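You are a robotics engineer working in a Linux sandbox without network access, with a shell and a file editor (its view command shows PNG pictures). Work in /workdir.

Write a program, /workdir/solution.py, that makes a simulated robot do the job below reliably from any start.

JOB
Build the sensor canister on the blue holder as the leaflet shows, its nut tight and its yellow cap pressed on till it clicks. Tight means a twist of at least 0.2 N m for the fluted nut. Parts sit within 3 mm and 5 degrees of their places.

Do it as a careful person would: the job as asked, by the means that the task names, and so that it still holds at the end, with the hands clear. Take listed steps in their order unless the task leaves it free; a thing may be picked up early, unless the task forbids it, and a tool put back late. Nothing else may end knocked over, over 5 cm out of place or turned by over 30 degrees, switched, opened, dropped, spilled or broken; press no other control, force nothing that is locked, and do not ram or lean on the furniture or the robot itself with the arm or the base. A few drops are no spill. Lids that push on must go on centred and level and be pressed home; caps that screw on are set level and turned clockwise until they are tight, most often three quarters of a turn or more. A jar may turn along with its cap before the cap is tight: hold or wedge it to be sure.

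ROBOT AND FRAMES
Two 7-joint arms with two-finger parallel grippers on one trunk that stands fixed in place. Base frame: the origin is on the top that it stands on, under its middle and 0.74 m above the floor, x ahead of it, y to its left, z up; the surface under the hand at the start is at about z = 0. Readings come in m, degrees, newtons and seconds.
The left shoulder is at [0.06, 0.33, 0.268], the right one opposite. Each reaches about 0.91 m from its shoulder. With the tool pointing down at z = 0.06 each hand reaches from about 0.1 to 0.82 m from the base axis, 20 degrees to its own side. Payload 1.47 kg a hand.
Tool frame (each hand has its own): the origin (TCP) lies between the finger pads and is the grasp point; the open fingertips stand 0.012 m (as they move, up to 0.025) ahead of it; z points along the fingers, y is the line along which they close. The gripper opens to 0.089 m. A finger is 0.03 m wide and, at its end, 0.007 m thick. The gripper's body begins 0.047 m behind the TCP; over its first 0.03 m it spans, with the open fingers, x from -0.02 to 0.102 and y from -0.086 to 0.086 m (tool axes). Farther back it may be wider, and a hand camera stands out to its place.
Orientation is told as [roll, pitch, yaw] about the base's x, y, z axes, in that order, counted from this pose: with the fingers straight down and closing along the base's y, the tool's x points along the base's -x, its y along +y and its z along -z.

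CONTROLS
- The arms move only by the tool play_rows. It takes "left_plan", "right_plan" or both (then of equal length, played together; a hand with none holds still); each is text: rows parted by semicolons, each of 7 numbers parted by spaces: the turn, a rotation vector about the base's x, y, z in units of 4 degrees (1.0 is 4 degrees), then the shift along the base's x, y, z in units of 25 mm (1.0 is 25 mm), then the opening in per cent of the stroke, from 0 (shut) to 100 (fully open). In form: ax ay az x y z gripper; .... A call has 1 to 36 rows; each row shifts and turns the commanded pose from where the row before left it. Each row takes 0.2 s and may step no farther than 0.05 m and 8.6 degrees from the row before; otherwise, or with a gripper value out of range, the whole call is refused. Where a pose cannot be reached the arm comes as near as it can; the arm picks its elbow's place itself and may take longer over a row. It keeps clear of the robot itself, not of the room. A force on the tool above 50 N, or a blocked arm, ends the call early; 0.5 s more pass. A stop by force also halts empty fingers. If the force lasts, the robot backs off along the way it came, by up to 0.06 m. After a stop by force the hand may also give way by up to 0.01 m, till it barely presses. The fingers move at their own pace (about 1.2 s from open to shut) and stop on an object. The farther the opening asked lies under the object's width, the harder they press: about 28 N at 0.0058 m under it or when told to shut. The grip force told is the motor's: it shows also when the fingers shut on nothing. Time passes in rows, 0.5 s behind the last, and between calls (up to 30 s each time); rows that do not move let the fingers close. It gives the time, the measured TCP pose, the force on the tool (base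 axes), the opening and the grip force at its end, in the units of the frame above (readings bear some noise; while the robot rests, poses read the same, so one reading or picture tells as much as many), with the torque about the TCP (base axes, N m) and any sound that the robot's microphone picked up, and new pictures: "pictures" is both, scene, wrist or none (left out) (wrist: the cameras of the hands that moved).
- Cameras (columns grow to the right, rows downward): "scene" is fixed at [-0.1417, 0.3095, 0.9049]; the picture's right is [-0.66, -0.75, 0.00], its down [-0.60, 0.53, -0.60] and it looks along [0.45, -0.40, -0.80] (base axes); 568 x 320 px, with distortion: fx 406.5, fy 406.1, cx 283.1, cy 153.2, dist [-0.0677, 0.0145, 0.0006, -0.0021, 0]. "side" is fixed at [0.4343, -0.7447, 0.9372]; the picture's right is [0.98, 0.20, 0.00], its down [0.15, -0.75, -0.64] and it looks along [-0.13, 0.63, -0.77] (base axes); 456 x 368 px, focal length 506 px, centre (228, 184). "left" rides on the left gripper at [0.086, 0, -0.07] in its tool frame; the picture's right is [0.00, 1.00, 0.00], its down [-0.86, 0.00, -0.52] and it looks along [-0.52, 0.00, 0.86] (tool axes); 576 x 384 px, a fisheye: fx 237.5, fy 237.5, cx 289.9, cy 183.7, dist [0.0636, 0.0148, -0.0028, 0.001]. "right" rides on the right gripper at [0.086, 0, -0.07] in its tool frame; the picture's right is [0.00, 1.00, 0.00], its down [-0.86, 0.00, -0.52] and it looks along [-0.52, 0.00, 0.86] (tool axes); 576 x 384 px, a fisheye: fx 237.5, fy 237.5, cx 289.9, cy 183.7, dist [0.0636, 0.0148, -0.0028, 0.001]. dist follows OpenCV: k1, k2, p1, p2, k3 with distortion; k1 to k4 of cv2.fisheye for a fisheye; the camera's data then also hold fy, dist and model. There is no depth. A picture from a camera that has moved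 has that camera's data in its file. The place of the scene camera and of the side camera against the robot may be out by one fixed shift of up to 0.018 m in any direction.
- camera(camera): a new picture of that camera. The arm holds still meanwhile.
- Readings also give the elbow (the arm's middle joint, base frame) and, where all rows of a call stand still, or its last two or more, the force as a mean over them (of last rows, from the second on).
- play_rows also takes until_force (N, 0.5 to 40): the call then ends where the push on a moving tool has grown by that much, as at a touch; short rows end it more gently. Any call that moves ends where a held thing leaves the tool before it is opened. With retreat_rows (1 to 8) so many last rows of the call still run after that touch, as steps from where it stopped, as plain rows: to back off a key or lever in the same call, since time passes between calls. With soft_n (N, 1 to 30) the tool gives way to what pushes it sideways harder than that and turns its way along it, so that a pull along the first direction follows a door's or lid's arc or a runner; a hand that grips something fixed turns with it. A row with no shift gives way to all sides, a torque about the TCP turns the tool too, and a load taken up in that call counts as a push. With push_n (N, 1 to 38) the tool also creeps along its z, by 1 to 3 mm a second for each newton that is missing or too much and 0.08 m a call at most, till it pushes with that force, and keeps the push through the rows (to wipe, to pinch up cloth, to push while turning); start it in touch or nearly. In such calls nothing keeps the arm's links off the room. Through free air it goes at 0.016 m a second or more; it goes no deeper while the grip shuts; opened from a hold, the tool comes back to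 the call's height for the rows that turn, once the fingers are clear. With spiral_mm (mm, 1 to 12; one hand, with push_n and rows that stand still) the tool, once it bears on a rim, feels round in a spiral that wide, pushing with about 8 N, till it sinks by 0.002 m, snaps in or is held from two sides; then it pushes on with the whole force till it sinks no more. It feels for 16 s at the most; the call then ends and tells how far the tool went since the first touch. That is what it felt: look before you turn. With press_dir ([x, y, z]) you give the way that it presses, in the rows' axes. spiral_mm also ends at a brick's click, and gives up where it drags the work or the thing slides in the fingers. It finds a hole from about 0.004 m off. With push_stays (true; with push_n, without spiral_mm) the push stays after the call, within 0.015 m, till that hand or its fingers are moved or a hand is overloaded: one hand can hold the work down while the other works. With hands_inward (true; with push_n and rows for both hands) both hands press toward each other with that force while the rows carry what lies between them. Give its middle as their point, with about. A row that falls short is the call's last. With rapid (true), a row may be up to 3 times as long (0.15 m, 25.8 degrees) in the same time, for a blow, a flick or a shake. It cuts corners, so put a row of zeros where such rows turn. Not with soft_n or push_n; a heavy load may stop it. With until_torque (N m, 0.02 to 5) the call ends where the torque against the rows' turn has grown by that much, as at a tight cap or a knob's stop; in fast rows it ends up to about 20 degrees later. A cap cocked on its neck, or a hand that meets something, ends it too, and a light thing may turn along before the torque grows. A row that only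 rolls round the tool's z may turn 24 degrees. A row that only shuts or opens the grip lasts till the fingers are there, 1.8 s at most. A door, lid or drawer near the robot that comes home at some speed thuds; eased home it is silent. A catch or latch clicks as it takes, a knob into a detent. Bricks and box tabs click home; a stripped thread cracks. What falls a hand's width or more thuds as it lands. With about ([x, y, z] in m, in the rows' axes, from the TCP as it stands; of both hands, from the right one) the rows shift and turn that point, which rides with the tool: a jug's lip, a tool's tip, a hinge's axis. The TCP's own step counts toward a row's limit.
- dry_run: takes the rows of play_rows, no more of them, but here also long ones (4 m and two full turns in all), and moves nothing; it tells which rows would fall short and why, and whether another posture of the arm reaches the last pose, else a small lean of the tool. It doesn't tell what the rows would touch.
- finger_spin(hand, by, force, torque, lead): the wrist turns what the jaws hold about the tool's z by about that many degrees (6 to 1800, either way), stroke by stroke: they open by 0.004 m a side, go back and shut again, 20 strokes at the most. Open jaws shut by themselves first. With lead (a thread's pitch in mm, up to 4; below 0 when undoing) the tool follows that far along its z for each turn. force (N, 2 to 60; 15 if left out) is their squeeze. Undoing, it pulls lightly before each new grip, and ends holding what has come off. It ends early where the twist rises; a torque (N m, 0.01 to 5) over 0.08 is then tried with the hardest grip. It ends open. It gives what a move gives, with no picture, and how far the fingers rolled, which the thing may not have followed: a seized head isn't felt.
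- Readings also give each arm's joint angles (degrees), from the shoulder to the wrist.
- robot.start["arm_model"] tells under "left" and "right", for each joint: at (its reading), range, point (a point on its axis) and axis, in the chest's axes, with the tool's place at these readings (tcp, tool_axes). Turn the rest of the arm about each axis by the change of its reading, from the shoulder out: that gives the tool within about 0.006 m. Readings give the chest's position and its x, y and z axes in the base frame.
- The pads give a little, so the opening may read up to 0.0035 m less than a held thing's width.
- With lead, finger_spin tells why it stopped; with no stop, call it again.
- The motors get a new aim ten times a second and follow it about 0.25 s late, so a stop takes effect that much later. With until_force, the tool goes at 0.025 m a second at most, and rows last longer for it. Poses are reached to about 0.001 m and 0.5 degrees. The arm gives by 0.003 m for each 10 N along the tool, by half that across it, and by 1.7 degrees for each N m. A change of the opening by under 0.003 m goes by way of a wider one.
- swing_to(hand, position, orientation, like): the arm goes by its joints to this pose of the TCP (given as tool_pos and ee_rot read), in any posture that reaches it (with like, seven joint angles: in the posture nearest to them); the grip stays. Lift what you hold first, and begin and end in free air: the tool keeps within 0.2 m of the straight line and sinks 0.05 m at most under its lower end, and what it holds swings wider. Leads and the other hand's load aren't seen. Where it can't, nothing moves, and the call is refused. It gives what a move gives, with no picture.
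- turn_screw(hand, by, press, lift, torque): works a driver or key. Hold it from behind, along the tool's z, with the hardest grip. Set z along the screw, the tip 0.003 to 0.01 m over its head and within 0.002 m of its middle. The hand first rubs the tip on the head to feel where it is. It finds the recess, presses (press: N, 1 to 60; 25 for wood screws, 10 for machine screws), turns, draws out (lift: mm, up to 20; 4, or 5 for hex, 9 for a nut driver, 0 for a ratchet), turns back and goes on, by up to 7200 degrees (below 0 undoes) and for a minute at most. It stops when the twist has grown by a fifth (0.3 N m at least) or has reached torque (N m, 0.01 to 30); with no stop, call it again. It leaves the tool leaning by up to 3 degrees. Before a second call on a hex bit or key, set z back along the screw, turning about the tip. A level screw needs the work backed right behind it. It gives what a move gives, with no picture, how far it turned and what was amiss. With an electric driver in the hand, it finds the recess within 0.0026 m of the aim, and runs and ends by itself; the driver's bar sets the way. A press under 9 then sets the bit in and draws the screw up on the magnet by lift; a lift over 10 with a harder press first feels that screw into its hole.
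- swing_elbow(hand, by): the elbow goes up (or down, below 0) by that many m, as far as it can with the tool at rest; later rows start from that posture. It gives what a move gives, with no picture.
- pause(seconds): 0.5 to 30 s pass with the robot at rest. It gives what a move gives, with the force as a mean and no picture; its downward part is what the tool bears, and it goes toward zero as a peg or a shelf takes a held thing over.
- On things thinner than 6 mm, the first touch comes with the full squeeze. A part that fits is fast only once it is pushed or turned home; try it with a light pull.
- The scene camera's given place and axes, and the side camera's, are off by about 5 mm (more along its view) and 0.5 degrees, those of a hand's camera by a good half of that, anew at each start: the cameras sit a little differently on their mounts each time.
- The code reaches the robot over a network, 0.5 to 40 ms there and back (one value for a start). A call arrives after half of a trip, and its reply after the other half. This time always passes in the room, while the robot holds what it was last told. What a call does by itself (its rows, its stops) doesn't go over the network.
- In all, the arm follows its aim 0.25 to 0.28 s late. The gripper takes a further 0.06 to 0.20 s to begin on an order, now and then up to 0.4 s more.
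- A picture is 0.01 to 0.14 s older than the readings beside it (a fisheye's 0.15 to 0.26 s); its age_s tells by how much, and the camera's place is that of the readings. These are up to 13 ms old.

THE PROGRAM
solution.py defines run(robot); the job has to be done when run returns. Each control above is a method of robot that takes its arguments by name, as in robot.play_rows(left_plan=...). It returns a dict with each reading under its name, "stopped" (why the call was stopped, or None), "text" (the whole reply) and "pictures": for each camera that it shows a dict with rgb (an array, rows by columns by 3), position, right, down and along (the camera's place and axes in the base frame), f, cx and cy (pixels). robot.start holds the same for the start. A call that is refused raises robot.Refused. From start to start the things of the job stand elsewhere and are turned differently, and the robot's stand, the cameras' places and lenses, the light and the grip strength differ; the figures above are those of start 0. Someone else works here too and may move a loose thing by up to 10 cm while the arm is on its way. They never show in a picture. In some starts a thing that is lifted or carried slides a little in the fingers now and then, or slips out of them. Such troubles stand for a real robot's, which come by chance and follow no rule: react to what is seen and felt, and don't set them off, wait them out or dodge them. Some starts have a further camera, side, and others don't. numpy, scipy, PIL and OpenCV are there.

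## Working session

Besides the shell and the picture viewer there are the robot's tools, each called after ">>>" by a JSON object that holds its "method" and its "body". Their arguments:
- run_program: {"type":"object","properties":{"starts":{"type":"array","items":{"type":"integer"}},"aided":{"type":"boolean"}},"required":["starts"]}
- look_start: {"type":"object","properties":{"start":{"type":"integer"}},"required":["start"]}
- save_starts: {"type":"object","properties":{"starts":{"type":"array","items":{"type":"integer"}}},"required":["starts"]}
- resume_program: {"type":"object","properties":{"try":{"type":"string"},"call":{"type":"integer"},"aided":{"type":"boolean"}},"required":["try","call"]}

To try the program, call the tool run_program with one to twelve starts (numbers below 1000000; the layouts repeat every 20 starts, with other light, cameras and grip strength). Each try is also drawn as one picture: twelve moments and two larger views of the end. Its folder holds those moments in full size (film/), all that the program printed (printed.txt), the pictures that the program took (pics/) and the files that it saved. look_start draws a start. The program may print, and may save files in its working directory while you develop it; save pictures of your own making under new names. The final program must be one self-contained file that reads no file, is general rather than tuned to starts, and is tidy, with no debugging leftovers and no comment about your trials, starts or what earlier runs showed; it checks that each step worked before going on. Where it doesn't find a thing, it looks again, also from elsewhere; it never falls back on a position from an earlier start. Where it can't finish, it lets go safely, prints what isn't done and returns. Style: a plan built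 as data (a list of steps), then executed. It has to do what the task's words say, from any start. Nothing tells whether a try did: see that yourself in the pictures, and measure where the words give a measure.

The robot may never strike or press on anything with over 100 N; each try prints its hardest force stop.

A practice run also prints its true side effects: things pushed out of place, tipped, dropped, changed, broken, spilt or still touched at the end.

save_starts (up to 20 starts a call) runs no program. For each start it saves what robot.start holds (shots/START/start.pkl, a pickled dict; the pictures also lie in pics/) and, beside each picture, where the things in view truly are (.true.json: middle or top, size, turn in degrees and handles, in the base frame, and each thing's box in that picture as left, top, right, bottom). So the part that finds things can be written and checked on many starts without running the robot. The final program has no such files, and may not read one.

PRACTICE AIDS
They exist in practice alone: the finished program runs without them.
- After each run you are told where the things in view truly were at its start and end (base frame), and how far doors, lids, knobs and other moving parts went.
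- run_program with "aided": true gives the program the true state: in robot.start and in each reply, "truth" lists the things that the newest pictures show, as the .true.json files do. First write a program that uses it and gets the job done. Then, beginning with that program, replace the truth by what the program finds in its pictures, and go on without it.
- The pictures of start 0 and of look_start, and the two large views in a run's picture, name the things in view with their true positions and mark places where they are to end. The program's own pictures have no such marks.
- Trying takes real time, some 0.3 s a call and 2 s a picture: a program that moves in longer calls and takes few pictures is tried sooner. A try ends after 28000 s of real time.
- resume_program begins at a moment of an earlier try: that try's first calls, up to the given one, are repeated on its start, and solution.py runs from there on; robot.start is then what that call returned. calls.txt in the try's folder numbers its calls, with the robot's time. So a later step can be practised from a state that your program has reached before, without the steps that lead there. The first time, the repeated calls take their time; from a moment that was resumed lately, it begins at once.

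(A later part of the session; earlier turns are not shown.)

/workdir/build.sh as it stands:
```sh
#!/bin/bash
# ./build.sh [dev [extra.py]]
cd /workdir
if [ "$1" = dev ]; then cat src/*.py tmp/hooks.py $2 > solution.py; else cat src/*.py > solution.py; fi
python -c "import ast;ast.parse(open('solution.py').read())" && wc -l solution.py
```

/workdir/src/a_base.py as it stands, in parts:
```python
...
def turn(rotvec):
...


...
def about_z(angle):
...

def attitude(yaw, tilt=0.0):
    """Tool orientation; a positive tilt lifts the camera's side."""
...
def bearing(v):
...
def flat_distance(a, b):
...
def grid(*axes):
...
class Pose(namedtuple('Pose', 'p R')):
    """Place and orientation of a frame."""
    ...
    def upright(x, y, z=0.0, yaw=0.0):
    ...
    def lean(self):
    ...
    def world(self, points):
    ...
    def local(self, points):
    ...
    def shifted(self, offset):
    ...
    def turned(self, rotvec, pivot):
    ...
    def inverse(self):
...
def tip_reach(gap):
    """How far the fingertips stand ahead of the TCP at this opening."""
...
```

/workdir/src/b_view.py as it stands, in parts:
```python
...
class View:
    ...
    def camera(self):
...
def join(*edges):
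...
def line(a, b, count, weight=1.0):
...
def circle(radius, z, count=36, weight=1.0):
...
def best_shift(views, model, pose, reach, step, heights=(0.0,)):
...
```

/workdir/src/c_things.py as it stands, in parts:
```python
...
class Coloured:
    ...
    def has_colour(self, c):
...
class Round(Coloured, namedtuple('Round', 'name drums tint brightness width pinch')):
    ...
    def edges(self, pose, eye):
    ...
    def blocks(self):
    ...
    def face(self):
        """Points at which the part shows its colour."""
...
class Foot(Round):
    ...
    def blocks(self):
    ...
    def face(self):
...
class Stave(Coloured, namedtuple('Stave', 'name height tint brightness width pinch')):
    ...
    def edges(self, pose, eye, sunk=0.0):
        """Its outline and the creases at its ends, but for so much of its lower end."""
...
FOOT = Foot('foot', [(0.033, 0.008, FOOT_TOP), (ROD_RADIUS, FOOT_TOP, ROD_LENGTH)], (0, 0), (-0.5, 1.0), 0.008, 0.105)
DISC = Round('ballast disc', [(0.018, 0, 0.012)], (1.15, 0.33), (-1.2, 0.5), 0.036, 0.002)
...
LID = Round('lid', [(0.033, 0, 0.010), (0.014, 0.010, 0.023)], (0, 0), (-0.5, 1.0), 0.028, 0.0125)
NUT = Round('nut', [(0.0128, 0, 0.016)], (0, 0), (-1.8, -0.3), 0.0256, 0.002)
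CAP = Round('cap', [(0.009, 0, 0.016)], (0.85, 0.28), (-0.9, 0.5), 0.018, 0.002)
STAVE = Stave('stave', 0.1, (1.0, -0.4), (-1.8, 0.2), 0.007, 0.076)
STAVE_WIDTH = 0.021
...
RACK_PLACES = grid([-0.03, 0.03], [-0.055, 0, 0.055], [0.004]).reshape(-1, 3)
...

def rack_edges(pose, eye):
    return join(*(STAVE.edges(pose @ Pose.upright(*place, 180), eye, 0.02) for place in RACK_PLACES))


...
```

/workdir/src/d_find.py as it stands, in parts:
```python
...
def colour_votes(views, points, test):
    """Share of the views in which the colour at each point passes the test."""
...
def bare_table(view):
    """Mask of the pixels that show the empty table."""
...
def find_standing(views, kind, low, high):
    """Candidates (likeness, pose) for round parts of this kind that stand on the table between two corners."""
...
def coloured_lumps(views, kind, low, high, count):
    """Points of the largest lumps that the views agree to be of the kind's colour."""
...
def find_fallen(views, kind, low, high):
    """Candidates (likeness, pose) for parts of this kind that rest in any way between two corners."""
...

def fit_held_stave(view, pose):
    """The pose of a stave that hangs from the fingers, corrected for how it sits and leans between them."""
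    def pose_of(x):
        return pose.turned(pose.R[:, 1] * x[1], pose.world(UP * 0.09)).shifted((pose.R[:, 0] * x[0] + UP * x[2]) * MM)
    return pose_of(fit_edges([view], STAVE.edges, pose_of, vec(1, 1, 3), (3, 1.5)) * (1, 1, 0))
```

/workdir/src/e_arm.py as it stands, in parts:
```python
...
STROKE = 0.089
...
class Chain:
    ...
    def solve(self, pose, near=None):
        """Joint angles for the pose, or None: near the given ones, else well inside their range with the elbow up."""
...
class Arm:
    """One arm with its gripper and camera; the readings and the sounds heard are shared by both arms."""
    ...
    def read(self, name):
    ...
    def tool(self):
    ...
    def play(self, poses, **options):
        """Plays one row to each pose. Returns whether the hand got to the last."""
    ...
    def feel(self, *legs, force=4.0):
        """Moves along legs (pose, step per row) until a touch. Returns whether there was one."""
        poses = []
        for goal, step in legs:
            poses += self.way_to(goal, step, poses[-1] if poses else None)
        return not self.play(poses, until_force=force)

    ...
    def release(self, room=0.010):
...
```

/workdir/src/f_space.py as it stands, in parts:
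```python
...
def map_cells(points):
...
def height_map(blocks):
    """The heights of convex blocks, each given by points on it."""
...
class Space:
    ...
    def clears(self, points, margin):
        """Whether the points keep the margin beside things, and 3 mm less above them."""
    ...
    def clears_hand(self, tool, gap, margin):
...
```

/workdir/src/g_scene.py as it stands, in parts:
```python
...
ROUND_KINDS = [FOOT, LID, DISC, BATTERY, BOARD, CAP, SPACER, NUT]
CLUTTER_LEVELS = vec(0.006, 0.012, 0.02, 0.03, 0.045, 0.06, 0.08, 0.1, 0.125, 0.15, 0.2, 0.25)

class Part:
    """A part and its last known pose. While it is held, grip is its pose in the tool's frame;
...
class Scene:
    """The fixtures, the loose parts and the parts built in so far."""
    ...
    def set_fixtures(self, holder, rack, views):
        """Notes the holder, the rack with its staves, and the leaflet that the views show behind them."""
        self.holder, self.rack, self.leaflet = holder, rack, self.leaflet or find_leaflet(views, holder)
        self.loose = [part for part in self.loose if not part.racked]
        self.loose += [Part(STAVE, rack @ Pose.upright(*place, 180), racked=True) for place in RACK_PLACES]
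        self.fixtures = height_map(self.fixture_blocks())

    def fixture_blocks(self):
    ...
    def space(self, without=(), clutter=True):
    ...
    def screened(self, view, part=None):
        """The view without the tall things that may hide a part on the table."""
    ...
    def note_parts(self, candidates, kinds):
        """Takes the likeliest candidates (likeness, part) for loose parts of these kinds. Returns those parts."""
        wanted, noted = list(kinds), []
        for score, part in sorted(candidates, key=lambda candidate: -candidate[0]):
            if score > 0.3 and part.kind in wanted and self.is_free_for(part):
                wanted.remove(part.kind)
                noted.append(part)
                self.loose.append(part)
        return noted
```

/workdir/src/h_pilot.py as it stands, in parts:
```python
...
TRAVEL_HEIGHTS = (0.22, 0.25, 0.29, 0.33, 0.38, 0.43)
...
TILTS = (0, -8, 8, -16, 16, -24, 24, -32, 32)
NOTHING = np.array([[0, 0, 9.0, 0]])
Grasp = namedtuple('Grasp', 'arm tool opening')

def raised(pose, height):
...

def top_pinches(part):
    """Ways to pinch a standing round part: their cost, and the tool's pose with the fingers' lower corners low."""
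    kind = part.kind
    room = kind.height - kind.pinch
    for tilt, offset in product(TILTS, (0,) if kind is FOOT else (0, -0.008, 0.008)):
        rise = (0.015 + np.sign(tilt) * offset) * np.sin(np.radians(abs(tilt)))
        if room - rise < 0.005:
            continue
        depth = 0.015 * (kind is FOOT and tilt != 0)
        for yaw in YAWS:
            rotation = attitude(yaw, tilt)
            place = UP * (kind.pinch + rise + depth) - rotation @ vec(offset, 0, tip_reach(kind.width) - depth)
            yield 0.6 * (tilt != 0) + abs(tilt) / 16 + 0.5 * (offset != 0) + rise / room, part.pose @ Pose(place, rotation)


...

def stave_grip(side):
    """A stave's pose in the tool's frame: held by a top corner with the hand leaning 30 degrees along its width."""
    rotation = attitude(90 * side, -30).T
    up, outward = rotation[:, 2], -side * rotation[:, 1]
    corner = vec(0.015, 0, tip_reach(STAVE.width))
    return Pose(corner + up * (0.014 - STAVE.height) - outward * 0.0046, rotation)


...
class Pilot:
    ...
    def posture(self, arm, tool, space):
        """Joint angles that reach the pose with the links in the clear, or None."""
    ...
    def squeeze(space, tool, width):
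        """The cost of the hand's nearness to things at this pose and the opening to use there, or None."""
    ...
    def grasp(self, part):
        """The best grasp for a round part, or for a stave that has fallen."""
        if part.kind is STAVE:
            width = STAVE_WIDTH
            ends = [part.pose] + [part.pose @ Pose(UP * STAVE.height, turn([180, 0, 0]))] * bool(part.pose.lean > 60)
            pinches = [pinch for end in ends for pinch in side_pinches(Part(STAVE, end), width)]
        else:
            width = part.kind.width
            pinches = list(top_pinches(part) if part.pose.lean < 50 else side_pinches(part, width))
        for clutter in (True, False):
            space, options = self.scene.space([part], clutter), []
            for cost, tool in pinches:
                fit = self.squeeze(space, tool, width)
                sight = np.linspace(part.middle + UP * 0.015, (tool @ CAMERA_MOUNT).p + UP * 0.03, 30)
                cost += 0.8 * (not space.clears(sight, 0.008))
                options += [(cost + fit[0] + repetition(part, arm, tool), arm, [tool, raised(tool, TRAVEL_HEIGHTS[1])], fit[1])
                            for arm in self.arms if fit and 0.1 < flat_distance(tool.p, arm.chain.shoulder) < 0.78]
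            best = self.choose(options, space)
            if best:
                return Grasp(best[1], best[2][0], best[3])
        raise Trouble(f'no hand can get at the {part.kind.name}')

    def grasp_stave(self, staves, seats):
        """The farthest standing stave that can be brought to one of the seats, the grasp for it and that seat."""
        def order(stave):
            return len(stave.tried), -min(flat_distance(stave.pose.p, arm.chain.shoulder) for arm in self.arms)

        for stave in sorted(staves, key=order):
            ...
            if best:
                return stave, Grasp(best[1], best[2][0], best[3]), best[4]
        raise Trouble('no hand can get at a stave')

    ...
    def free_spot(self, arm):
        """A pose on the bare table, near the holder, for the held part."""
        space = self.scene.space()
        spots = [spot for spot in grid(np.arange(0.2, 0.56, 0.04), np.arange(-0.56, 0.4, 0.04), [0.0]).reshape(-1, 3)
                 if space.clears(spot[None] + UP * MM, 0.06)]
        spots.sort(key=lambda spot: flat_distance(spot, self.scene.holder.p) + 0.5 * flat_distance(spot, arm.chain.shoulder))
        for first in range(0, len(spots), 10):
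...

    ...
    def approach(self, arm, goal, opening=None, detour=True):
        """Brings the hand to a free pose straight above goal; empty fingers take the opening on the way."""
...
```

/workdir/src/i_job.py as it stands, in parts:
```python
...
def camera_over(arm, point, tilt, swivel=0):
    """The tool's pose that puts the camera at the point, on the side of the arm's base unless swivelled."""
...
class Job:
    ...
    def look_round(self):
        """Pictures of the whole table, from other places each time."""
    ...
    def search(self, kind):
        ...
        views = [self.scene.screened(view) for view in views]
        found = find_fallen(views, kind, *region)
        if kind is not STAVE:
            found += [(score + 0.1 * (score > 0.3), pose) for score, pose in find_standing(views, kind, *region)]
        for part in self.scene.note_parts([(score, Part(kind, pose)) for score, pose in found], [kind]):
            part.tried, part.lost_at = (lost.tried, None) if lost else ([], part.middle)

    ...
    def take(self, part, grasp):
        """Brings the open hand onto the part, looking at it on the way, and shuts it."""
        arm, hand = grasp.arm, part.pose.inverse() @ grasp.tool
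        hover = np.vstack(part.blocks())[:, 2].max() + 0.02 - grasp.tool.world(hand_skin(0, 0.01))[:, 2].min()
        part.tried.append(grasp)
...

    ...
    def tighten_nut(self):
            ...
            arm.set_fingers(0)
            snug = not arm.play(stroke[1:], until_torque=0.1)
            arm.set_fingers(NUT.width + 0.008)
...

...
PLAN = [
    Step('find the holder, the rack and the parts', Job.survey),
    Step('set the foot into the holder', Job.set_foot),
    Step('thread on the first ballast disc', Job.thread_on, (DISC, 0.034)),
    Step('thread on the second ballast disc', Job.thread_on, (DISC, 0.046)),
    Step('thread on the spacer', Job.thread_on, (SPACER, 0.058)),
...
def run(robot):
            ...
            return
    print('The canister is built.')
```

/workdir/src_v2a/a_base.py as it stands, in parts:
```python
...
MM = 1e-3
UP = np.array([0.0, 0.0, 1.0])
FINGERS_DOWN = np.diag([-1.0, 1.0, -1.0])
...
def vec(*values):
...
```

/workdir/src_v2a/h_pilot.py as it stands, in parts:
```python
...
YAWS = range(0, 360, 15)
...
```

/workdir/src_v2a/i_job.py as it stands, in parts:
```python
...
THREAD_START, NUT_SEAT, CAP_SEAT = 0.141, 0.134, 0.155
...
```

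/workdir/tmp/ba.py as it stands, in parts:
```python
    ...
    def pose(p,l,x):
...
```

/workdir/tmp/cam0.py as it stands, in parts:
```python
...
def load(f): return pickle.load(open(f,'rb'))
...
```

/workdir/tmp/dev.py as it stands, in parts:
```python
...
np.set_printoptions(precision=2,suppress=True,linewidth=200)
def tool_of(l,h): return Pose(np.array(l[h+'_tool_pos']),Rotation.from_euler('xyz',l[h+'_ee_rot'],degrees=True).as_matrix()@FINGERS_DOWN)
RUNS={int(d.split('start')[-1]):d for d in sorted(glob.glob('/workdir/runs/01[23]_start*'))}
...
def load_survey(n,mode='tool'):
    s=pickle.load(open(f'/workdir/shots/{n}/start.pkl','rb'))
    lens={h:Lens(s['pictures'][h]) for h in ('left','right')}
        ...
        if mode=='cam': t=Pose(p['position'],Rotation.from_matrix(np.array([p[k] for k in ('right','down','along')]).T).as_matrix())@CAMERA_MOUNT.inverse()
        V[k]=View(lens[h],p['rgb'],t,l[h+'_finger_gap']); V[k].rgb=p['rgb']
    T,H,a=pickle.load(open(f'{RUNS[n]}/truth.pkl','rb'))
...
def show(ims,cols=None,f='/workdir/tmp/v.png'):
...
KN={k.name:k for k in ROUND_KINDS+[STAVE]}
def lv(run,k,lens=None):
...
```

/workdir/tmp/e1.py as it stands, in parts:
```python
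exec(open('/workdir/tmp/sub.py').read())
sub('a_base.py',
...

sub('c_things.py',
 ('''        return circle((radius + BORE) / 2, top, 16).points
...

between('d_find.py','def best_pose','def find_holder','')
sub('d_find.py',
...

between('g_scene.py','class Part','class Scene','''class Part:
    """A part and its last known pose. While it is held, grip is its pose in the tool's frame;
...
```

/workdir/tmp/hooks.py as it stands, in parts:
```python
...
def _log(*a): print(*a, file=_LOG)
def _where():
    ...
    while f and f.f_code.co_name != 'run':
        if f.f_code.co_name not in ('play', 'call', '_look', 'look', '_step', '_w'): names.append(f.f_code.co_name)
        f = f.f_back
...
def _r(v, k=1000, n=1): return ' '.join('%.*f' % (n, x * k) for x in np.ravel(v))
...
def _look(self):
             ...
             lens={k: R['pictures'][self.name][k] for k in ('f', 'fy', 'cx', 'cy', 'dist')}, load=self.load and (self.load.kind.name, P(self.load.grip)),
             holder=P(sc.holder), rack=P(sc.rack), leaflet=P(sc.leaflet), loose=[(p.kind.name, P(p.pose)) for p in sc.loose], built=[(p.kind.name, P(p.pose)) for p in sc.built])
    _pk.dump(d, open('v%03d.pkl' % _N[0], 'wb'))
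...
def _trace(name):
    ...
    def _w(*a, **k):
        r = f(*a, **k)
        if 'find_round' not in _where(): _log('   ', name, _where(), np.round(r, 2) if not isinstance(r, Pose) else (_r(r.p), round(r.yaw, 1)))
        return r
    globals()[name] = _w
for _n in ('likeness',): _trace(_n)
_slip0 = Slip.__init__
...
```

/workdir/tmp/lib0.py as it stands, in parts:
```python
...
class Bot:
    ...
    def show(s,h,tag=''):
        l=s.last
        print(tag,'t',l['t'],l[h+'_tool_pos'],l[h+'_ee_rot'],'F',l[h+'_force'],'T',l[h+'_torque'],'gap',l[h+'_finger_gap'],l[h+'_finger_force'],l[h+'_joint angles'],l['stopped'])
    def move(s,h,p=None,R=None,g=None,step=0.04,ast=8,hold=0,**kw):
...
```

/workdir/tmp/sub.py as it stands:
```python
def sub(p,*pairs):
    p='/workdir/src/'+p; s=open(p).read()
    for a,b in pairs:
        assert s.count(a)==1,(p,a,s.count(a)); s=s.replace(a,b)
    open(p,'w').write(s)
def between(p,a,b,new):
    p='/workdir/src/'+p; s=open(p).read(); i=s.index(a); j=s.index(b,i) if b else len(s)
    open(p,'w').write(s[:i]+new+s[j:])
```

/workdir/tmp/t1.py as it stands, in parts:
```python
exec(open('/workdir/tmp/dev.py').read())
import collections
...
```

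View /workdir/tmp/v.png

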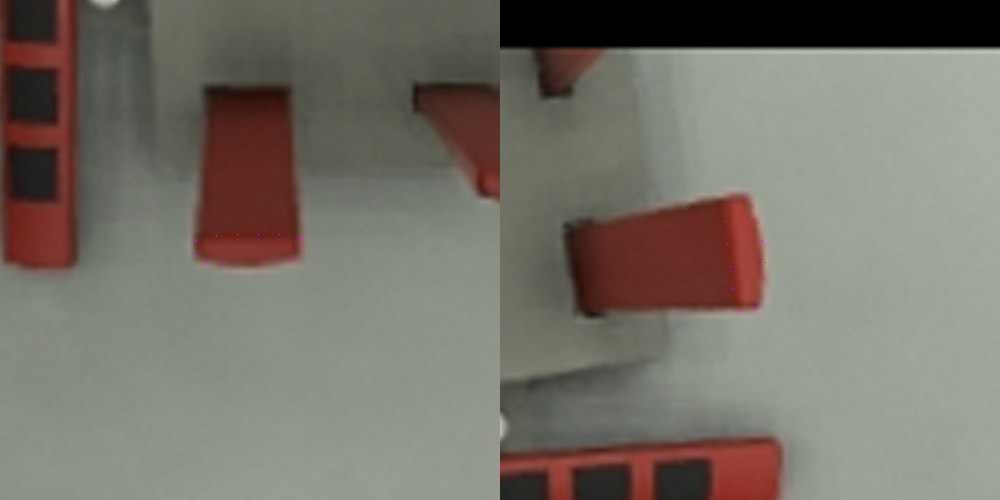

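```bash
cd /workdir; cat > tmp/e.py <<'E'
exec(open('/workdir/tmp/sub.py').read())
sub('d_find.py',('def fit_held_stave','''def find_racked(views, rack):
    """Candidates (likeness, pose) for staves in the rack's slots, in which they may lean."""
    def upper_edges(pose, eye):
        return STAVE.edges(pose, eye, 0.02)

    found = []
    for slot in rack_slots(rack):
        leaning = [slot.turned(slot.R[:, 1] * lean, slot.p) for lean in range(-10, 11)]
        found.append((max(best_shift(views, upper_edges, pose, 0.002, 0.001)[1]
                          * colour_votes(views, pose.world(STAVE.face()), STAVE.has_colour).mean() for pose in leaning), slot))
    return found


def fit_held_stave'''))
sub('c_things.py',('''def rack_edges(pose, eye):
    return join(*(STAVE.edges(pose @ Pose.upright(*place, 180), eye, 0.02) for place in RACK_PLACES))
''','''def rack_slots(rack):
    return [rack @ Pose.upright(*place, 180) for place in RACK_PLACES]


def rack_edges(pose, eye):
    return join(*(STAVE.edges(slot, eye, 0.02) for slot in rack_slots(pose)))
'''))
sub('g_scene.py',("Part(STAVE, rack @ Pose.upright(*place, 180), racked=True) for place in RACK_PLACES","Part(STAVE, slot, racked=True) for slot in rack_slots(rack)"),
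("        wanted, noted = list(kinds), []\n        for score, part in sorted(candidates, key=lambda candidate: -candidate[0]):\n            if score > 0.3 and","        wanted, noted = list(kinds), []\n        for score, part in sorted(candidates, key=lambda candidate: -candidate[0]):\n            if score > LIKE_ENOUGH and"),
("CLUTTER_LEVELS =","LIKE_ENOUGH = 0.3\nCLUTTER_LEVELS ="))
sub('i_job.py',('''        found = find_fallen(views, kind, *region)
        if kind is not STAVE:
            found += [(score + 0.1 * (score > 0.3), pose) for score, pose in find_standing(views, kind, *region)]
        for part in self.scene.note_parts([(score, Part(kind, pose)) for score, pose in found], [kind]):
''','''        usual = find_racked(views, self.scene.rack) if kind is STAVE else find_standing(views, kind, *region)
        found = [(score + 0.2, Part(kind, pose, racked=kind is STAVE)) for score, pose in usual if score > LIKE_ENOUGH]
        found += [(score, Part(kind, pose)) for score, pose in find_fallen(views, kind, *region)]
        for part in self.scene.note_parts(found, [kind]):
'''))
E
python tmp/e.py
cat > tmp/t.py <<'E'
exec(open('/workdir/tmp/dev.py').read())
v=[lv('019_start26',k) for k in (118,120)]
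sc=Scene([vec(.06,.33,.268),vec(.06,-.33,.268)]); sc.loose=[p for p in v[0].loose]; sc.built=v[0].built
print([round(s,2) for s,p in find_racked(v,v[0].rack)])
sc.loose+=[Part(STAVE,p.pose.turned(p.pose.R[:,1]*a,p.pose.p)) for p in sc.loose if p.kind is STAVE for a in (4,8)]
w=[sc.screened(x) for x in v]; t0=time.time()
F=sorted(find_fallen(w,STAVE,vec(.25,-.35),vec(.65,.05)),key=lambda f:-f[0]); print(time.time()-t0)
for s,p in F[:8]: print(round(s,2),p.world(STAVE.middle)*1000,round(p.lean,1),p.R[:,0],p.R[:,2])
p=F[0][1]
E
python tmp/t.py
cat > tmp/mock.py <<'E'
exec(open('/workdir/tmp/dev.py').read())
SC=pickle.load(open('/workdir/tmp/scenes.pkl','rb'))
class Fake:
    class Refused(Exception): pass
    def __init__(s,n):
        s.start=pickle.load(open(f'/workdir/shots/{n}/start.pkl','rb')); s.t=0; s.log=[]; s.width=None
    def put(s,h,pose,q):
        return {h+'_tool_pos':pose.p,h+'_ee_rot':Rotation.from_matrix(pose.R@FINGERS_DOWN).as_euler('xyz',degrees=True),h+'_joint angles':q,'stopped':None,'text':''}
    def arm(s,h): return [a for a in s.job.arms if a.name==h][0]
    def swing_to(s,hand,position,orientation,like):
        a=s.arm(hand); s.t+=1.5+np.abs(a.joints-like).max()/70
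        if s.job.pilot.active is not a: s.log.append('~'+hand[0])
        return s.put(hand,Pose(np.array(position),Rotation.from_euler('xyz',orientation,degrees=True).as_matrix()@FINGERS_DOWN),np.array(like))
    def finger_spin(s,hand,**k): s.t+=30; return {'stopped':'the twist at the wrist rose to the torque asked for','text':''}
    def play_rows(s,left_plan=None,right_plan=None,**k):
        h='left' if left_plan else 'right'; a=s.arm(h); p=a.aim; q=a.joints
        rows=np.array([r.split() for r in (left_plan or right_plan).split(';')],float); s.t+=0.5+0.2*len(rows)
        for r in rows:
            assert np.linalg.norm(r[3:6])<=2 and np.linalg.norm(r[:3])<=(6 if not r[3:6].any() else 2.15),r
            p=Pose(p.p+r[3:6]*0.025,turn(r[:3]*4)@p.R); q=a.chain.solve(p,q)
            assert q is not None and (np.abs(q[6])<175),(p,q)
        out=s.put(h,p,q); g=rows[-1,6]/100*STROKE
        if g==0: g=a.load_width if a.load else s.width
        out[h+'_finger_gap']=g
        if 'until_torque' in k and s.t%7<1.5: out['stopped']='torque'
        if k.get('until_force',0)>10: out['text']='heard: snap'
        return out
def survey(job):
    d=SC[job.robot.n]; sc=job.scene
    job.look_round()
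    sc.holder,sc.rack,sc.leaflet=(Pose(*d[k]) for k in ('holder','rack','leaflet')); sc.loose=[Part(KN[k],Pose(*p),k=='stave') for k,p in d['loose']]
    sc.fixtures=height_map(sc.fixture_blocks()); sc.clutter=d['clutter'].astype(np.float32)
    for arm in job.arms[::-1]:
        for swivel in (75,-75): job.pilot.approach(arm,camera_over(arm,sc.holder.p+UP*0.3,0,swivel))
    job.robot.log.clear()
PLAN[0]=PLAN[0]._replace(action=survey)
class FV:
    def __init__(s,a): s.tool=a.tool
Arm.look=lambda a:(a.play([a.aim]),FV(a))[1]
Job.sight=lambda *a:True
best_pose=lambda v,m,p,*a:p
presence=lambda *a:1
fit_held_stave=lambda v,p:p
_take=Job.take
def take(job,part,grasp):
    tilt=np.degrees(np.arcsin(grasp.tool.R[2,0])); lying=part.pose.lean>12
    job.robot.width=STAVE_WIDTH if part.kind is STAVE and lying else part.kind.width
    job.robot.log.append(f"{grasp.arm.name[0].upper()}{part.kind.name.split()[-1][:3]}"+'_'*int(lying)+(f"{tilt:+.0f}" if abs(tilt)>1 and (lying or part.kind is not STAVE) else '')+{14:'',12:"'",8:'!'}[round((grasp.opening-(job.robot.width if part.kind is not STAVE or lying else 0.022))*1000)]); return _take(job,part,grasp)
Job.take=take
_i=Job.__init__
def init(job,robot): _i(job,robot); robot.job=job
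Job.__init__=init
if os.environ.get('M2'): exec(open(os.environ['M2']).read())
_p=print
def print(*a):
    if 'is built' not in str(a[0]): _p(" ".join(map(str,a))[:170],flush=True)
for n in map(int,sys.argv[1:]) if len(sys.argv)>1 else range(20):
    r=Fake(n); r.n=n; t0=time.time(); run(r); print(n,'sim %.0f cpu %.1f'%(r.t,time.time()-t0),' '.join(r.log))
E
(python tmp/mock.py 0 1 2 3 4 5 6 7 8 9 > tmp/m1.txt 2>&1 &) ; python tmp/mock.py 10 11 12 13 14 15 16 17 18 19 > tmp/m2.txt 2>&1; sleep 15; cat tmp/m1.txt tmp/m2.txt
```

```text
[np.float64(0.52), np.float64(0.49), np.float64(0.69), np.float64(0.48), np.float64(0.44), np.float64(0.0)]
1.5260696411132812
0.4 [389.93 -99.09  47.27] 43.9 [-0.47  0.66  0.58] [ 0.68 -0.15  0.72]
0.22 [391.69 -96.22  33.89] 40.8 [ 0.32 -0.82 -0.48] [ 0.62 -0.2   0.76]
0.18 [ 399.58 -102.73   64.31] 40.0 [-0.44 -0.89  0.13] [ 0.61 -0.2   0.77]
0.05 [ 398.79 -100.36   56.07] 40.5 [ 0.25 -0.88 -0.41] [ 0.62 -0.19  0.76]
thread on the spacer: no hand can get at the spacer
Traceback (most recent call last):
  File "/workdir/tmp/mock.py", line 58, in <module>
    r=Fake(n); r.n=n; t0=time.time(); run(r); print(n,'sim %.0f cpu %.1f'%(r.t,time.time()-t0),' '.join(r.log))
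                                      ~~~^^^
  File "/workdir/src/i_job.py", line 360, in run
    if not job.carry_out(step):
           ~~~~~~~~~~~~~^^^^^^
  File "/workdir/src/i_job.py", line 319, in carry_out
    step.action(self, *step.arguments)
    ~~~~~~~~~~~^^^^^^^^^^^^^^^^^^^^^^^
  File "/workdir/src/i_job.py", line 245, in thread_on
    arm, floor = self.fetch(kind), max(height, LOWEST_ON_ROD)
                 ~~~~~~~~~~^^^^^^
  File "/workdir/src/i_job.py", line 133, in fetch
    part = self.loose_parts(kind)[0]
           ~~~~~~~~~~~~~~~~^^^^^^
  File "/workdir/src/i_job.py", line 78, in loose_parts
    self.search(kind)
    ~~~~~~~~~~~^^^^^^
  File "/workdir/src/i_job.py", line 64, in search
    views = [self.scene.screened(view) for view in views]
             ~~~~~~~~~~~~~~~~~~~^^^^^^
  File "/workdir/src/g_scene.py", line 81, in screened
    return view.without(blocks)
           ^^^^^^^^^^^^
AttributeError: 'FV' object has no attribute 'without'
10 sim 468 cpu 20.8 Lfoo Ldis Ldis Rspa-24 ~r Lbat ~l ~r Rboa-8 ~r Rsta Rsta Rsta Rsta Rsta Rsta Rlid ~l Rnut Rcap-24
11 sim 469 cpu 15.9 Lfoo Ldis Rdis-32 ~r Rspa Rbat Rboa Rsta Rsta Rsta Rsta Rsta Rsta Rlid Rnut Rcap
12 sim 504 cpu 15.0 Lfoo Rdis ~r Rdis Rspa Rbat Lboa ~l Rsta ~r Rsta Rsta Rsta Rsta Rsta Rlid Rnut Rcap
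13 sim 464 cpu 30.4 Lfoo Ldis Ldis+24 Rspa+16' ~r Rbat Rboa Rsta Rsta Rsta Rsta Rsta Rsta Rlid-16' Rnut-32 Rcap-32
14 sim 469 cpu 20.7 Lfoo-8 Ldis Ldis Lspa Lbat Lboa Lsta Rsta ~r ~l Rsta Rsta Rsta Rsta Llid' ~l Rnut-24 ~r ~l Rcap-32
15 sim 499 cpu 22.2 Lfoo Ldis-16 Ldis Lspa Lbat Lboa Lsta Rsta ~r ~l Rsta Rsta Rsta Rsta Rlid-16 Rnut-24 Rcap
16 sim 512 cpu 16.9 Rfoo ~r Rdis ~l Rdis ~l Rspa Rbat+8 Rboa Rsta Rsta Rsta Rsta Rsta Rsta Rlid Rnut+8 Rcap
17 sim 478 cpu 17.1 Lfoo-16 Rdis ~r Rdis Rspa Rbat Rboa Rsta Rsta Rsta Rsta Rsta Rsta Rlid-16 Rnut Rcap
18 sim 494 cpu 15.3 Lfoo Ldis Ldis-32 ~r Lspa ~r Lbat Lboa Rsta ~r Rsta Rsta Rsta Rsta Rsta Rlid Rnut Lcap-8 ~l
19 sim 503 cpu 16.0 Lfoo Ldis Rdis ~r Lspa ~l Lbat Lboa Lsta Lsta Lsta Lsta Rsta ~r Rsta Rlid Rnut-24 Rcap
```

```bash
cd /workdir; cat >> tmp/t.py <<'E'
L=coloured_lumps(w,STAVE,vec(.25,-.35),vec(.65,.05),5)
for l in L: print(len(l),l.mean(0)*1000,l.min(0)*1000,l.max(0)*1000)
print([x.camera.p for x in v])
ims=[]
for x in w:
    im=x.rgb.copy(); c=STAVE.has_colour(np.log(x.image))&(bare_table(x)==0); im[c]=(255,255,0); im[x.open==0]//=3; ims.append(im)
show(ims)
E
python tmp/t.py | tail -5
```

```text
0.22 [391.69 -96.22  33.89] 40.8 [ 0.32 -0.82 -0.48] [ 0.62 -0.2   0.76]
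0.18 [ 399.58 -102.73   64.31] 40.0 [-0.44 -0.89  0.13] [ 0.61 -0.2   0.77]
0.05 [ 398.79 -100.36   56.07] 40.5 [ 0.25 -0.88 -0.41] [ 0.62 -0.19  0.76]
3712 [ 402.45 -101.34   48.73] [ 346. -119.    3.] [445. -80. 108.]
[array([ 0.45, -0.15,  0.33]), array([ 0.45, -0.15,  0.33])]
```

View /workdir/tmp/v.png

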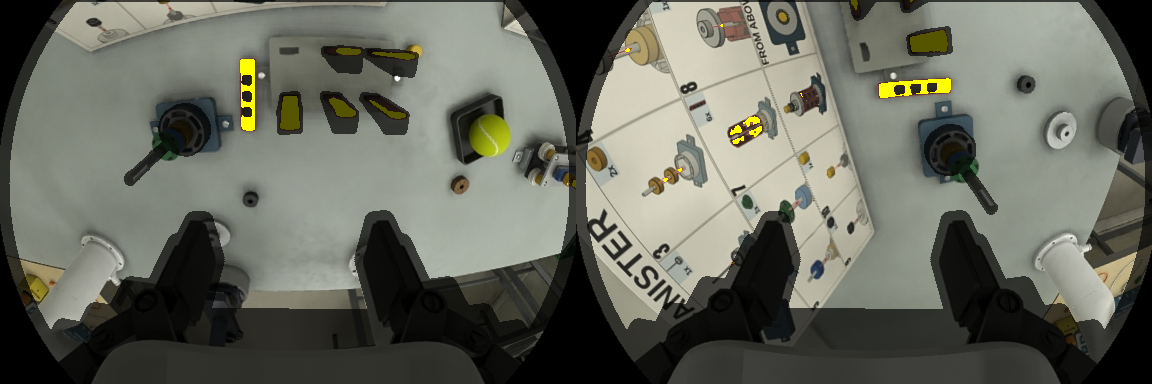

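```bash
cd /workdir; cat > tmp/e.py <<'E'
exec(open('/workdir/tmp/sub.py').read())
sub('h_pilot.py',("        if room - rise < 0.005:\n            continue\n","        if room - rise < 0.004:\n            continue\n        cost = 0.6 * (tilt != 0) + abs(tilt) / 16 + 0.5 * (offset != 0) + rise / room + 3 * (room - rise < 0.005)\n"),
("            yield 0.6 * (tilt != 0) + abs(tilt) / 16 + 0.5 * (offset != 0) + rise / room, part.pose","            yield cost, part.pose"),
("(0, -0.008, 0.008)","(0, -0.007, 0.007, -0.010, 0.010)"),("0.5 * (offset != 0)","(offset / 0.01) ** 2"))
E
python tmp/e.py
(python tmp/mock.py 0 1 2 3 4 > tmp/m1.txt 2>&1 &) ; python tmp/mock.py 5 6 7 8 9 > tmp/m2.txt 2>&1; sleep 15; cat tmp/m1.txt tmp/m2.txt
```

```text
0 sim 476 cpu 20.7 Lfoo Ldis Ldis Lspa-8' Lbat Lboa Lsta Lsta Rsta ~r ~l Rsta Rsta Rsta Rlid Rnut Rcap-24
1 sim 469 cpu 27.7 Rfoo ~r Rdis Rdis Rspa Rbat Rboa Rsta Rsta Rsta Rsta Rsta Rsta Rlid-8 Rnut-32 Rcap-16
2 sim 497 cpu 35.4 Lfoo Ldis Rdis ~r Rspa Lbat ~l ~r Lboa' Lsta Rsta ~r ~l Rsta Rsta Rsta Rsta Rlid-16 Rnut-24 Rcap
5 sim 489 cpu 25.7 Rfoo-16 ~r Rdis Rdis+16 Rspa Rbat Rboa Rsta Rsta Rsta Rsta Rsta Rsta Rlid Rnut' Rcap-16
6 sim 485 cpu 14.2 Lfoo-16 Ldis Ldis Lspa Lbat Lboa Lsta Lsta Lsta Lsta Lsta Rsta ~r Rlid Rnut Rcap
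7 sim 483 cpu 17.4 Lfoo Ldis Rdis ~r Rspa Rbat Rboa-8 Rsta Rsta Rsta Rsta Rsta Rsta Rlid Rnut Rcap
8 sim 479 cpu 23.4 Lfoo Ldis+16 Ldis Lspa Lbat Lboa Lsta Lsta Rsta ~r ~l Rsta Rsta Rsta Rlid Rnut Lcap-8 ~l
9 sim 468 cpu 21.5 Lfoo Ldis-8' Ldis Lspa Lbat Lboa Lsta Rsta ~r ~l Rsta Rsta Rsta Rsta Rlid-16 Lnut ~l Rcap ~r
```

```bash
cd /workdir; cat > tmp/mock_fall.py <<'E'
def run(robot):
    job=Job(robot); survey(job); sc=job.scene; rng=np.random.default_rng(robot.n)
    def topple(part,lean,z):
        R=about_z(rng.uniform(0,360))@turn([0,lean,0]); part.pose=Pose(vec(*part.pose.p[:2],z)-R@part.kind.middle,R)
    def attempt(f,*a):
        try: f(*a)
        except Trouble as t:
            robot.log.append(f'[{t}]')
            for arm in job.arms:
                if arm.load: sc.loose.remove(arm.load); arm.release()
    get=lambda k:[p for p in sc.loose if p.kind is k][0]
    topple(get(FOOT),103,0.0315); attempt(job.set_foot)
    if not sc.built: sc.built=[Part(FOOT,sc.holder.shifted(UP*.006))]
    topple(get(DISC),90,0.018); attempt(job.thread_on,DISC,0.034)
    sc.loose=[p for p in sc.loose if p.kind in (LID,NUT,CAP)]
    for k in range(6):
        for _ in range(100):
            R=about_z(rng.uniform(0,360))@turn([0,90,0])@about_z(rng.choice([0,180]))
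            p=Part(STAVE,Pose(sc.rack.world(vec(rng.uniform(-.11,.11),rng.uniform(-.13,.13),0.0035+.018*(k==0)))-R@STAVE.middle,R))
            if sc.space().clears(np.vstack(p.blocks())+UP*.001,0.003) and (k or np.abs(sc.rack.local(p.middle))[:2].max()<.04): break
        sc.loose.append(p); attempt(job.set_stave)
        if p in sc.loose: sc.loose.remove(p)
    attempt(job.thread_on,LID,0.111,STAVE_TOP)
    topple(get(NUT),90,0.0128); attempt(job.thread_on,NUT,THREAD_START)
    topple(get(CAP),90,0.009); attempt(job.thread_on,CAP,0.156)
    robot.log[:]=[l for l in robot.log if l[0]!='~']
E
sed -i 's/\[:170\]/[:330]/' tmp/mock.py
(M2=tmp/mock_fall.py python tmp/mock.py 0 1 2 3  > tmp/m1.txt 2>&1 &) ; M2=tmp/mock_fall.py python tmp/mock.py 5 6 7 8 > tmp/m2.txt 2>&1; sleep 15; cat tmp/m1.txt tmp/m2.txt
```

```text
/workdir/src/h_pilot.py:270: UserWarning: Gimbal lock detected. Setting third angle to zero since it is not possible to uniquely determine all angles.
  self.follow(arm, *way[:3])
/workdir/src/e_arm.py:95: UserWarning: Gimbal lock detected. Setting third angle to zero since it is not possible to uniquely determine all angles.
  reply = control(**arguments)
0 sim 342 cpu 12.6 Lfoo_-8 Ldis_' Rsta_! Lsta Rsta_ Lsta Lsta_' Rsta Rsta_-8! [there is no room to put the stave down] Rsta_+8 [there is no room to put the stave down] [no hand can get at the stave] Rlid Rnut_ Lcap_+8
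1 sim 349 cpu 18.2 Rfoo_-8 Rdis_ Rsta_! Lsta Rsta_ [there is no room to put the stave down] Rsta_ Lsta Rsta_ [there is no room to put the stave down] [no hand can get at the stave] Rsta_ Lsta Llid-8 Lnut_ Lcap_+8
2 sim 303 cpu 25.2 Rfoo_-8 Rdis_ Rsta_! [there is no room to put the stave down] [no hand can get at the stave] Lsta_+8 [there is no room to put the stave down] [no hand can get at the stave] Lsta_+8' Rsta Lsta_' Rsta Rlid-16 Lnut_+8 Lcap_
/workdir/src/h_pilot.py:270: UserWarning: Gimbal lock detected. Setting third angle to zero since it is not possible to uniquely determine all angles.
  self.follow(arm, *way[:3])
/workdir/src/e_arm.py:95: UserWarning: Gimbal lock detected. Setting third angle to zero since it is not possible to uniquely determine all angles.
  reply = control(**arguments)
5 sim 248 cpu 11.8 [no hand can get at the foot] Ldis_ Rsta_! [there is no room to put the stave down] Rsta_ Lsta Rsta_-8! Rsta Rsta_ [there is no room to put the stave down] [no hand can get at the stave] Rsta_' [there is no room to put the stave down] Rlid Rnut_-32 [no hand can get at the cap]
6 sim 280 cpu 11.9 [no hand can get at the foot] Ldis_+8' Lsta_! Rsta Rsta_ [there is no room to put the stave down] Rsta_ [there is no room to put the stave down] Rsta_ Lsta [no hand can get at the stave] Lsta_ [there is no room to put the stave down] Llid Lnut_ Rcap_!
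7 sim 262 cpu 14.2 [no hand can get at the foot] Ldis_ Rsta_! Lsta Rsta_ [there is no room to put the stave down] [no hand can get at the stave] Rsta_ Rsta [no hand can get at the stave] Rsta_ [there is no room to put the stave down] Rlid Rnut_ Rcap_
8 sim 331 cpu 16.0 Lfoo_-8 Ldis_-16 Lsta_-8! Rsta Rsta_' Lsta [no hand can get at the stave] [no hand can get at the stave] Rsta_ Lsta' Rsta_+8 [there is no room to put the stave down] Rlid Rnut_ Lcap_+8
```

```bash
cd /workdir; cat > tmp/m3.py <<'E'
def run(robot):
    job=Job(robot); survey(job); sc=job.scene
    sc.built=[Part(FOOT,sc.holder.shifted(UP*.006))]; sc.loose=[p for p in sc.loose if p.kind in (LID,NUT,CAP)]
    space=sc.space(); im=cv2.cvtColor(np.uint8(np.clip(space.heights,0,.2)*1200+15*(space.heights>0)),cv2.COLOR_GRAY2RGB)
    import collections
    for arm,col,off in zip(job.arms,((255,80,80),(80,255,80)),(1,-1)):
        C=collections.Counter()
        for spot in grid(np.arange(0.12,0.6,0.04),np.arange(-0.6,0.45,0.04),[0.0]).reshape(-1,3):
            if not space.clears(spot[None]+UP*MM,0.045): continue
            c=map_cells(spot[None])[0]; cv2.circle(im,(int(c[1]),int(c[0])),1,(255,255,0),-1)
            for yaw in YAWS[::2]:
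                R=attitude(yaw,TILT); tool=Pose(spot+UP*.091-R@vec(0,0,.023),R)
                if not space.clears_hand(tool,.031,.012): C['hand']+=1; continue
                q=arm.chain.solve(tool)
                if q is None: C['ik']+=1; continue
                if job.pilot.posture(arm,tool,space) is None: C['links']+=1; continue
                if job.pilot.posture(arm,raised(tool,.29),space) is None: C['high']+=1; continue
                C['ok']+=1; e=map_cells((spot-R[:,2]*.02)[None])[0]; cv2.line(im,(int(c[1])+off,int(c[0])),(int(e[1])+off,int(e[0])),col)
        print(arm.name,dict(C))
    IMS.append(im[100:540,130:740]); show(IMS,2)
IMS=[]; TILT=float(os.environ.get('T',89))
E
M2=tmp/m3.py python tmp/mock.py 2 6
```

```text
left {'ik': 917, 'hand': 708, 'links': 105, 'ok': 227, 'high': 11}
right {'ok': 153, 'ik': 931, 'hand': 708, 'links': 170, 'high': 6}
2 sim 36 cpu 41.1 
left {'hand': 807, 'ik': 805, 'ok': 202, 'links': 158, 'high': 8}
right {'hand': 807, 'ik': 916, 'ok': 84, 'links': 169, 'high': 4}
6 sim 38 cpu 50.1 
```

View /workdir/tmp/v.png

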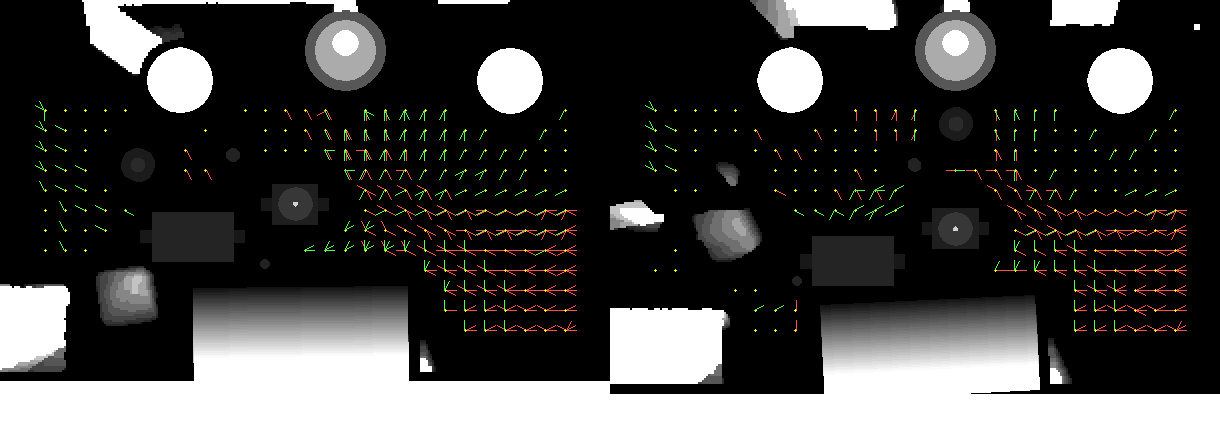

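```bash
cd /workdir; cat > tmp/e.py <<'E'
exec(open('/workdir/tmp/sub.py').read())
between('h_pilot.py','def top_pinches','def stave_grip','''def top_pinches(kind, pose):
    """Ways to pinch a standing round part: their cost, and the tool's pose with the fingers' lower corners low."""
    room = kind.height - kind.pinch
    for tilt, offset in product(TILTS, (0,) if kind is FOOT else (0, -0.007, 0.007, -0.010, 0.010)):
        rise = (0.015 + np.sign(tilt) * offset) * np.sin(np.radians(abs(tilt)))
        if room - rise < 0.004:
            continue
        cost = 0.6 * (tilt != 0) + abs(tilt) / 16 + (offset / 0.01) ** 2 + rise / room + 3 * (room - rise < 0.005)
        depth = 0.015 * (kind is FOOT and tilt != 0)
        for yaw in YAWS:
            rotation = attitude(yaw, tilt)
            place = UP * (kind.pinch + rise + depth) - rotation @ vec(offset, 0, tip_reach(kind.width) - depth)
            yield cost, pose @ Pose(place, rotation)


def side_pinches(kind, pose, width):
    """Ways to pinch a fallen part across its axis such that the hand can set it upright."""
    slides = {0.015: 0, 0.005: 0.3, 0.026: 0.8} if kind.height > 0.05 else {0.015: 0, 0.005: 1}
    for side, tilt, slide, depth in product((0, 180), TILTS, slides, (0.010, 0.007, 0.0045, 0.0023, 0.0013, -0.001)):
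        rotation = attitude(bearing(pose.R[:, 2]) + side, tilt)
        final_tilt = tilt + (pose.lean if side else -pose.lean)
        bite = depth + 0.008 * np.sin(np.radians(abs(tilt)))
        if -35 < final_tilt < 100 and bite > 0.001:
            place = pose.world(UP * (kind.pinch + slide)) - rotation @ vec(0, 0, tip_reach(width) - depth)
            yield 0.002 / bite + abs(tilt) / 16 + abs(final_tilt) / 90 + slides[slide], Pose(place, rotation)


def pinches(part, width):
    """Ways to pinch a part: their cost, the tool's pose, and the part's pose, for a lying stave from either end."""
    kind, pose = part.kind, part.pose
    if kind is not STAVE and pose.lean < 50:
        return [(cost, tool, pose) for cost, tool in top_pinches(kind, pose)]
    ends = [pose, pose @ Pose(UP * kind.height, turn([180, 0, 0]))] if kind is STAVE and pose.lean > 60 else [pose]
    return [(cost, tool, end) for end in ends for cost, tool in side_pinches(kind, end, width)]


''')
between('h_pilot.py','''        if part.kind is STAVE:
            width = STAVE_WIDTH''','                fit = self.squeeze(space, tool, width)','''        width = STAVE_WIDTH if part.kind is STAVE else part.kind.width
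        for clutter in (True, False):
            space, options = self.scene.space([part], clutter), []
            for cost, tool, pose in pinches(part, width):
''')
sub('h_pilot.py',("'arm tool opening')","'arm tool opening part_pose')"),
("raised(tool, TRAVEL_HEIGHTS[1])], fit[1])\n","raised(tool, TRAVEL_HEIGHTS[1])], fit[1], pose)\n"),
("return Grasp(best[1], best[2][0], best[3])\n","return Grasp(best[1], best[2][0], *best[3:])\n"),
("Grasp(best[1], best[2][0], best[3]), best[4]","Grasp(best[1], best[2][0], best[3], stave.pose), best[4]"),
("spot[None] + UP * MM, 0.06)","spot[None] + UP * MM, 0.05)"))
sub('i_job.py',("        arm, hand = grasp.arm, part.pose.inverse() @ grasp.tool\n","        arm, part.pose, hand = grasp.arm, grasp.part_pose, grasp.part_pose.inverse() @ grasp.tool\n"))
E
python tmp/e.py; sed -i 's/^_p=print/import warnings; warnings.simplefilter("ignore"); _p=print/' tmp/mock.py
(M2=tmp/mock_fall.py python tmp/mock.py 0 1 2 3  > tmp/m1.txt 2>&1 &) ; M2=tmp/mock_fall.py python tmp/mock.py 5 6 7 8 > tmp/m2.txt 2>&1; sleep 20; cat tmp/m1.txt tmp/m2.txt
```

```text
0 sim 424 cpu 20.2 Lfoo_-8 Ldis_' Rsta_! Rsta Rsta_ Lsta Lsta_' Rsta Rsta_-8! Lsta Lsta_-8 Rsta [no hand can get at the stave] Rlid Rnut_ Lcap_+8
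1 sim 480 cpu 26.9 Rfoo_-8 Rdis_ Rsta_! Lsta Rsta_ Lsta Rsta_ Lsta Rsta_ Lsta Rsta_' Lsta Rsta_ Lsta Llid+8 Lnut_ Lcap_+8
2 sim 392 cpu 26.2 Rfoo_-8 Rdis_ Rsta_! Lsta [no hand can get at the stave] Lsta_+8 [there is no room to put the stave down] Lsta_-16! Rsta Lsta_+8' Rsta Rsta_-8' Lsta Rlid-16 Lnut_+8 Lcap_
5 sim 348 cpu 17.0 [no hand can get at the foot] Ldis_ Rsta_! Rsta! Rsta_ Rsta' Rsta_-8! Rsta! Rsta_ Rsta! [no hand can get at the stave] Rsta_+8' Rsta! Rlid Rnut_-16 [no hand can get at the cap]
6 sim 445 cpu 19.7 [no hand can get at the foot] Ldis_' Lsta_! Rsta Rsta_ Lsta Rsta_ Lsta Lsta_ Rsta Rsta_-16! Lsta Lsta_ Rsta Rlid Rnut_ Rcap_!
7 sim 335 cpu 15.7 [no hand can get at the foot] Ldis_ Rsta_! Lsta! Rsta_ Rsta' [no hand can get at the stave] Rsta_ Rsta' [no hand can get at the stave] Rsta_-8 Rsta! Rlid Rnut_ Rcap_
8 sim 374 cpu 13.5 Lfoo_-8 Ldis_-16 Lsta_-8' Rsta Rsta_+8 Lsta [no hand can get at the stave] [no hand can get at the stave] Rsta_ Lsta Rsta_+8 Lsta Rlid Rnut_ Lcap_+8
```

```bash
cd /workdir; cat > tmp/e.py <<'E'
exec(open('/workdir/tmp/sub.py').read())
sub('h_pilot.py',("if -35 < final_tilt < 100 and","if -35 < final_tilt < (94 if kind is STAVE else 100) and"),
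("flat_distance(spot, self.scene.holder.p) + 0.5 * flat_distance(spot, arm.chain.shoulder))","abs(flat_distance(spot, self.scene.holder.p) - 0.2) + 0.3 * flat_distance(spot, arm.chain.shoulder))"),
('"""A pose on the bare table, near the holder, for the held part."""','"""A pose for the held part on the bare table, a hand\'s length from the holder."""'))
s=open('/workdir/tmp/hooks.py').read()
s=s[:s.index("for _n in ('likeness',)")]+'''for _n in ('presence',): _trace(_n)
_note0 = Scene.note_parts
def _note(self, cands, kinds):
    out = _note0(self, cands, kinds)
    if len(kinds) == 1:
        T = _JOB[0].arms[0].readings.get('truth') or []
        _log('   cands', [(round(float(s), 2), _r(p.middle, n=0), round(p.pose.lean)) for s, p in sorted(cands, key=lambda c: -c[0])[:4]])
        for p in out:
            _log('   FOUND', p.kind.name, _r(p.middle), 'lean %.1f' % p.pose.lean, 'x', _r(p.pose.R[:, 0], 1, 2), 'z', _r(p.pose.R[:, 2], 1, 2), T and [(t['name'], t['centre'], t['tilt'], t['yaw']) for t in [min(T, key=lambda t: np.linalg.norm(p.middle - t['centre']))]])
    return out
Scene.note_parts = _note
_take0 = Job.take
def _take(self, part, grasp):
    _log('   GRASP', part.kind.name, grasp.arm.name, 'tilt %.0f' % np.degrees(np.arcsin(grasp.tool.R[2, 0])), 'open %.0f' % (grasp.opening * 1000), 'at', _r(part.middle), 'lean %.0f' % part.pose.lean)
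    return _take0(self, part, grasp)
Job.take = _take
_fhs0 = fit_held_stave
def fit_held_stave(view, pose):
    out = _fhs0(view, pose); _log('   stave fit', _r(pose.local(out.p), n=2)); return out
_carry0 = Job.carry_out
def _carry(self, step):
    ok = _carry0(self, step)
    if not ok or step is PLAN[-1]: print('sim %.0f' % self.arms[0].readings['t'], 'spirals', _N[1:])
    return ok
Job.carry_out = _carry
_round0 = Arm.feel_round
def _round(self): _N.append(self.load.kind.name[-4:]); _round0(self)
Arm.feel_round = _round
'''
s=s.replace("('play', 'call', '_look', 'look', '_step', '_w')","('play', 'call', '_look', 'look', '_step', '_w', '_take', '_carry', 'carry_out', '_round', '__exit__', 'building_in', 'follow', 'fetch', 'thread_on', 'set_stave')")
s=s.replace("'find_round' not in _where()","True")
s=s.replace("built=[(p.kind.name, P(p.pose)) for p in sc.built])","built=[(p.kind.name, P(p.pose)) for p in sc.built], lost=[p.lost_at for p in sc.loose], held=[p.grip is not None for p in sc.loose])")
open('/workdir/tmp/hooks.py','w').write(s)
E
python tmp/e.py; python tmp/mock.py 3; ./build.sh dev
```

```text
3 sim 458 cpu 26.8 Lfoo Ldis Ldis Lspa' Lbat Lboa Lsta Lsta Rsta ~r ~l Rsta Rsta Rsta Rlid-16 Lnut-24 ~l Rcap-24 ~r
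1848 solution.py
```

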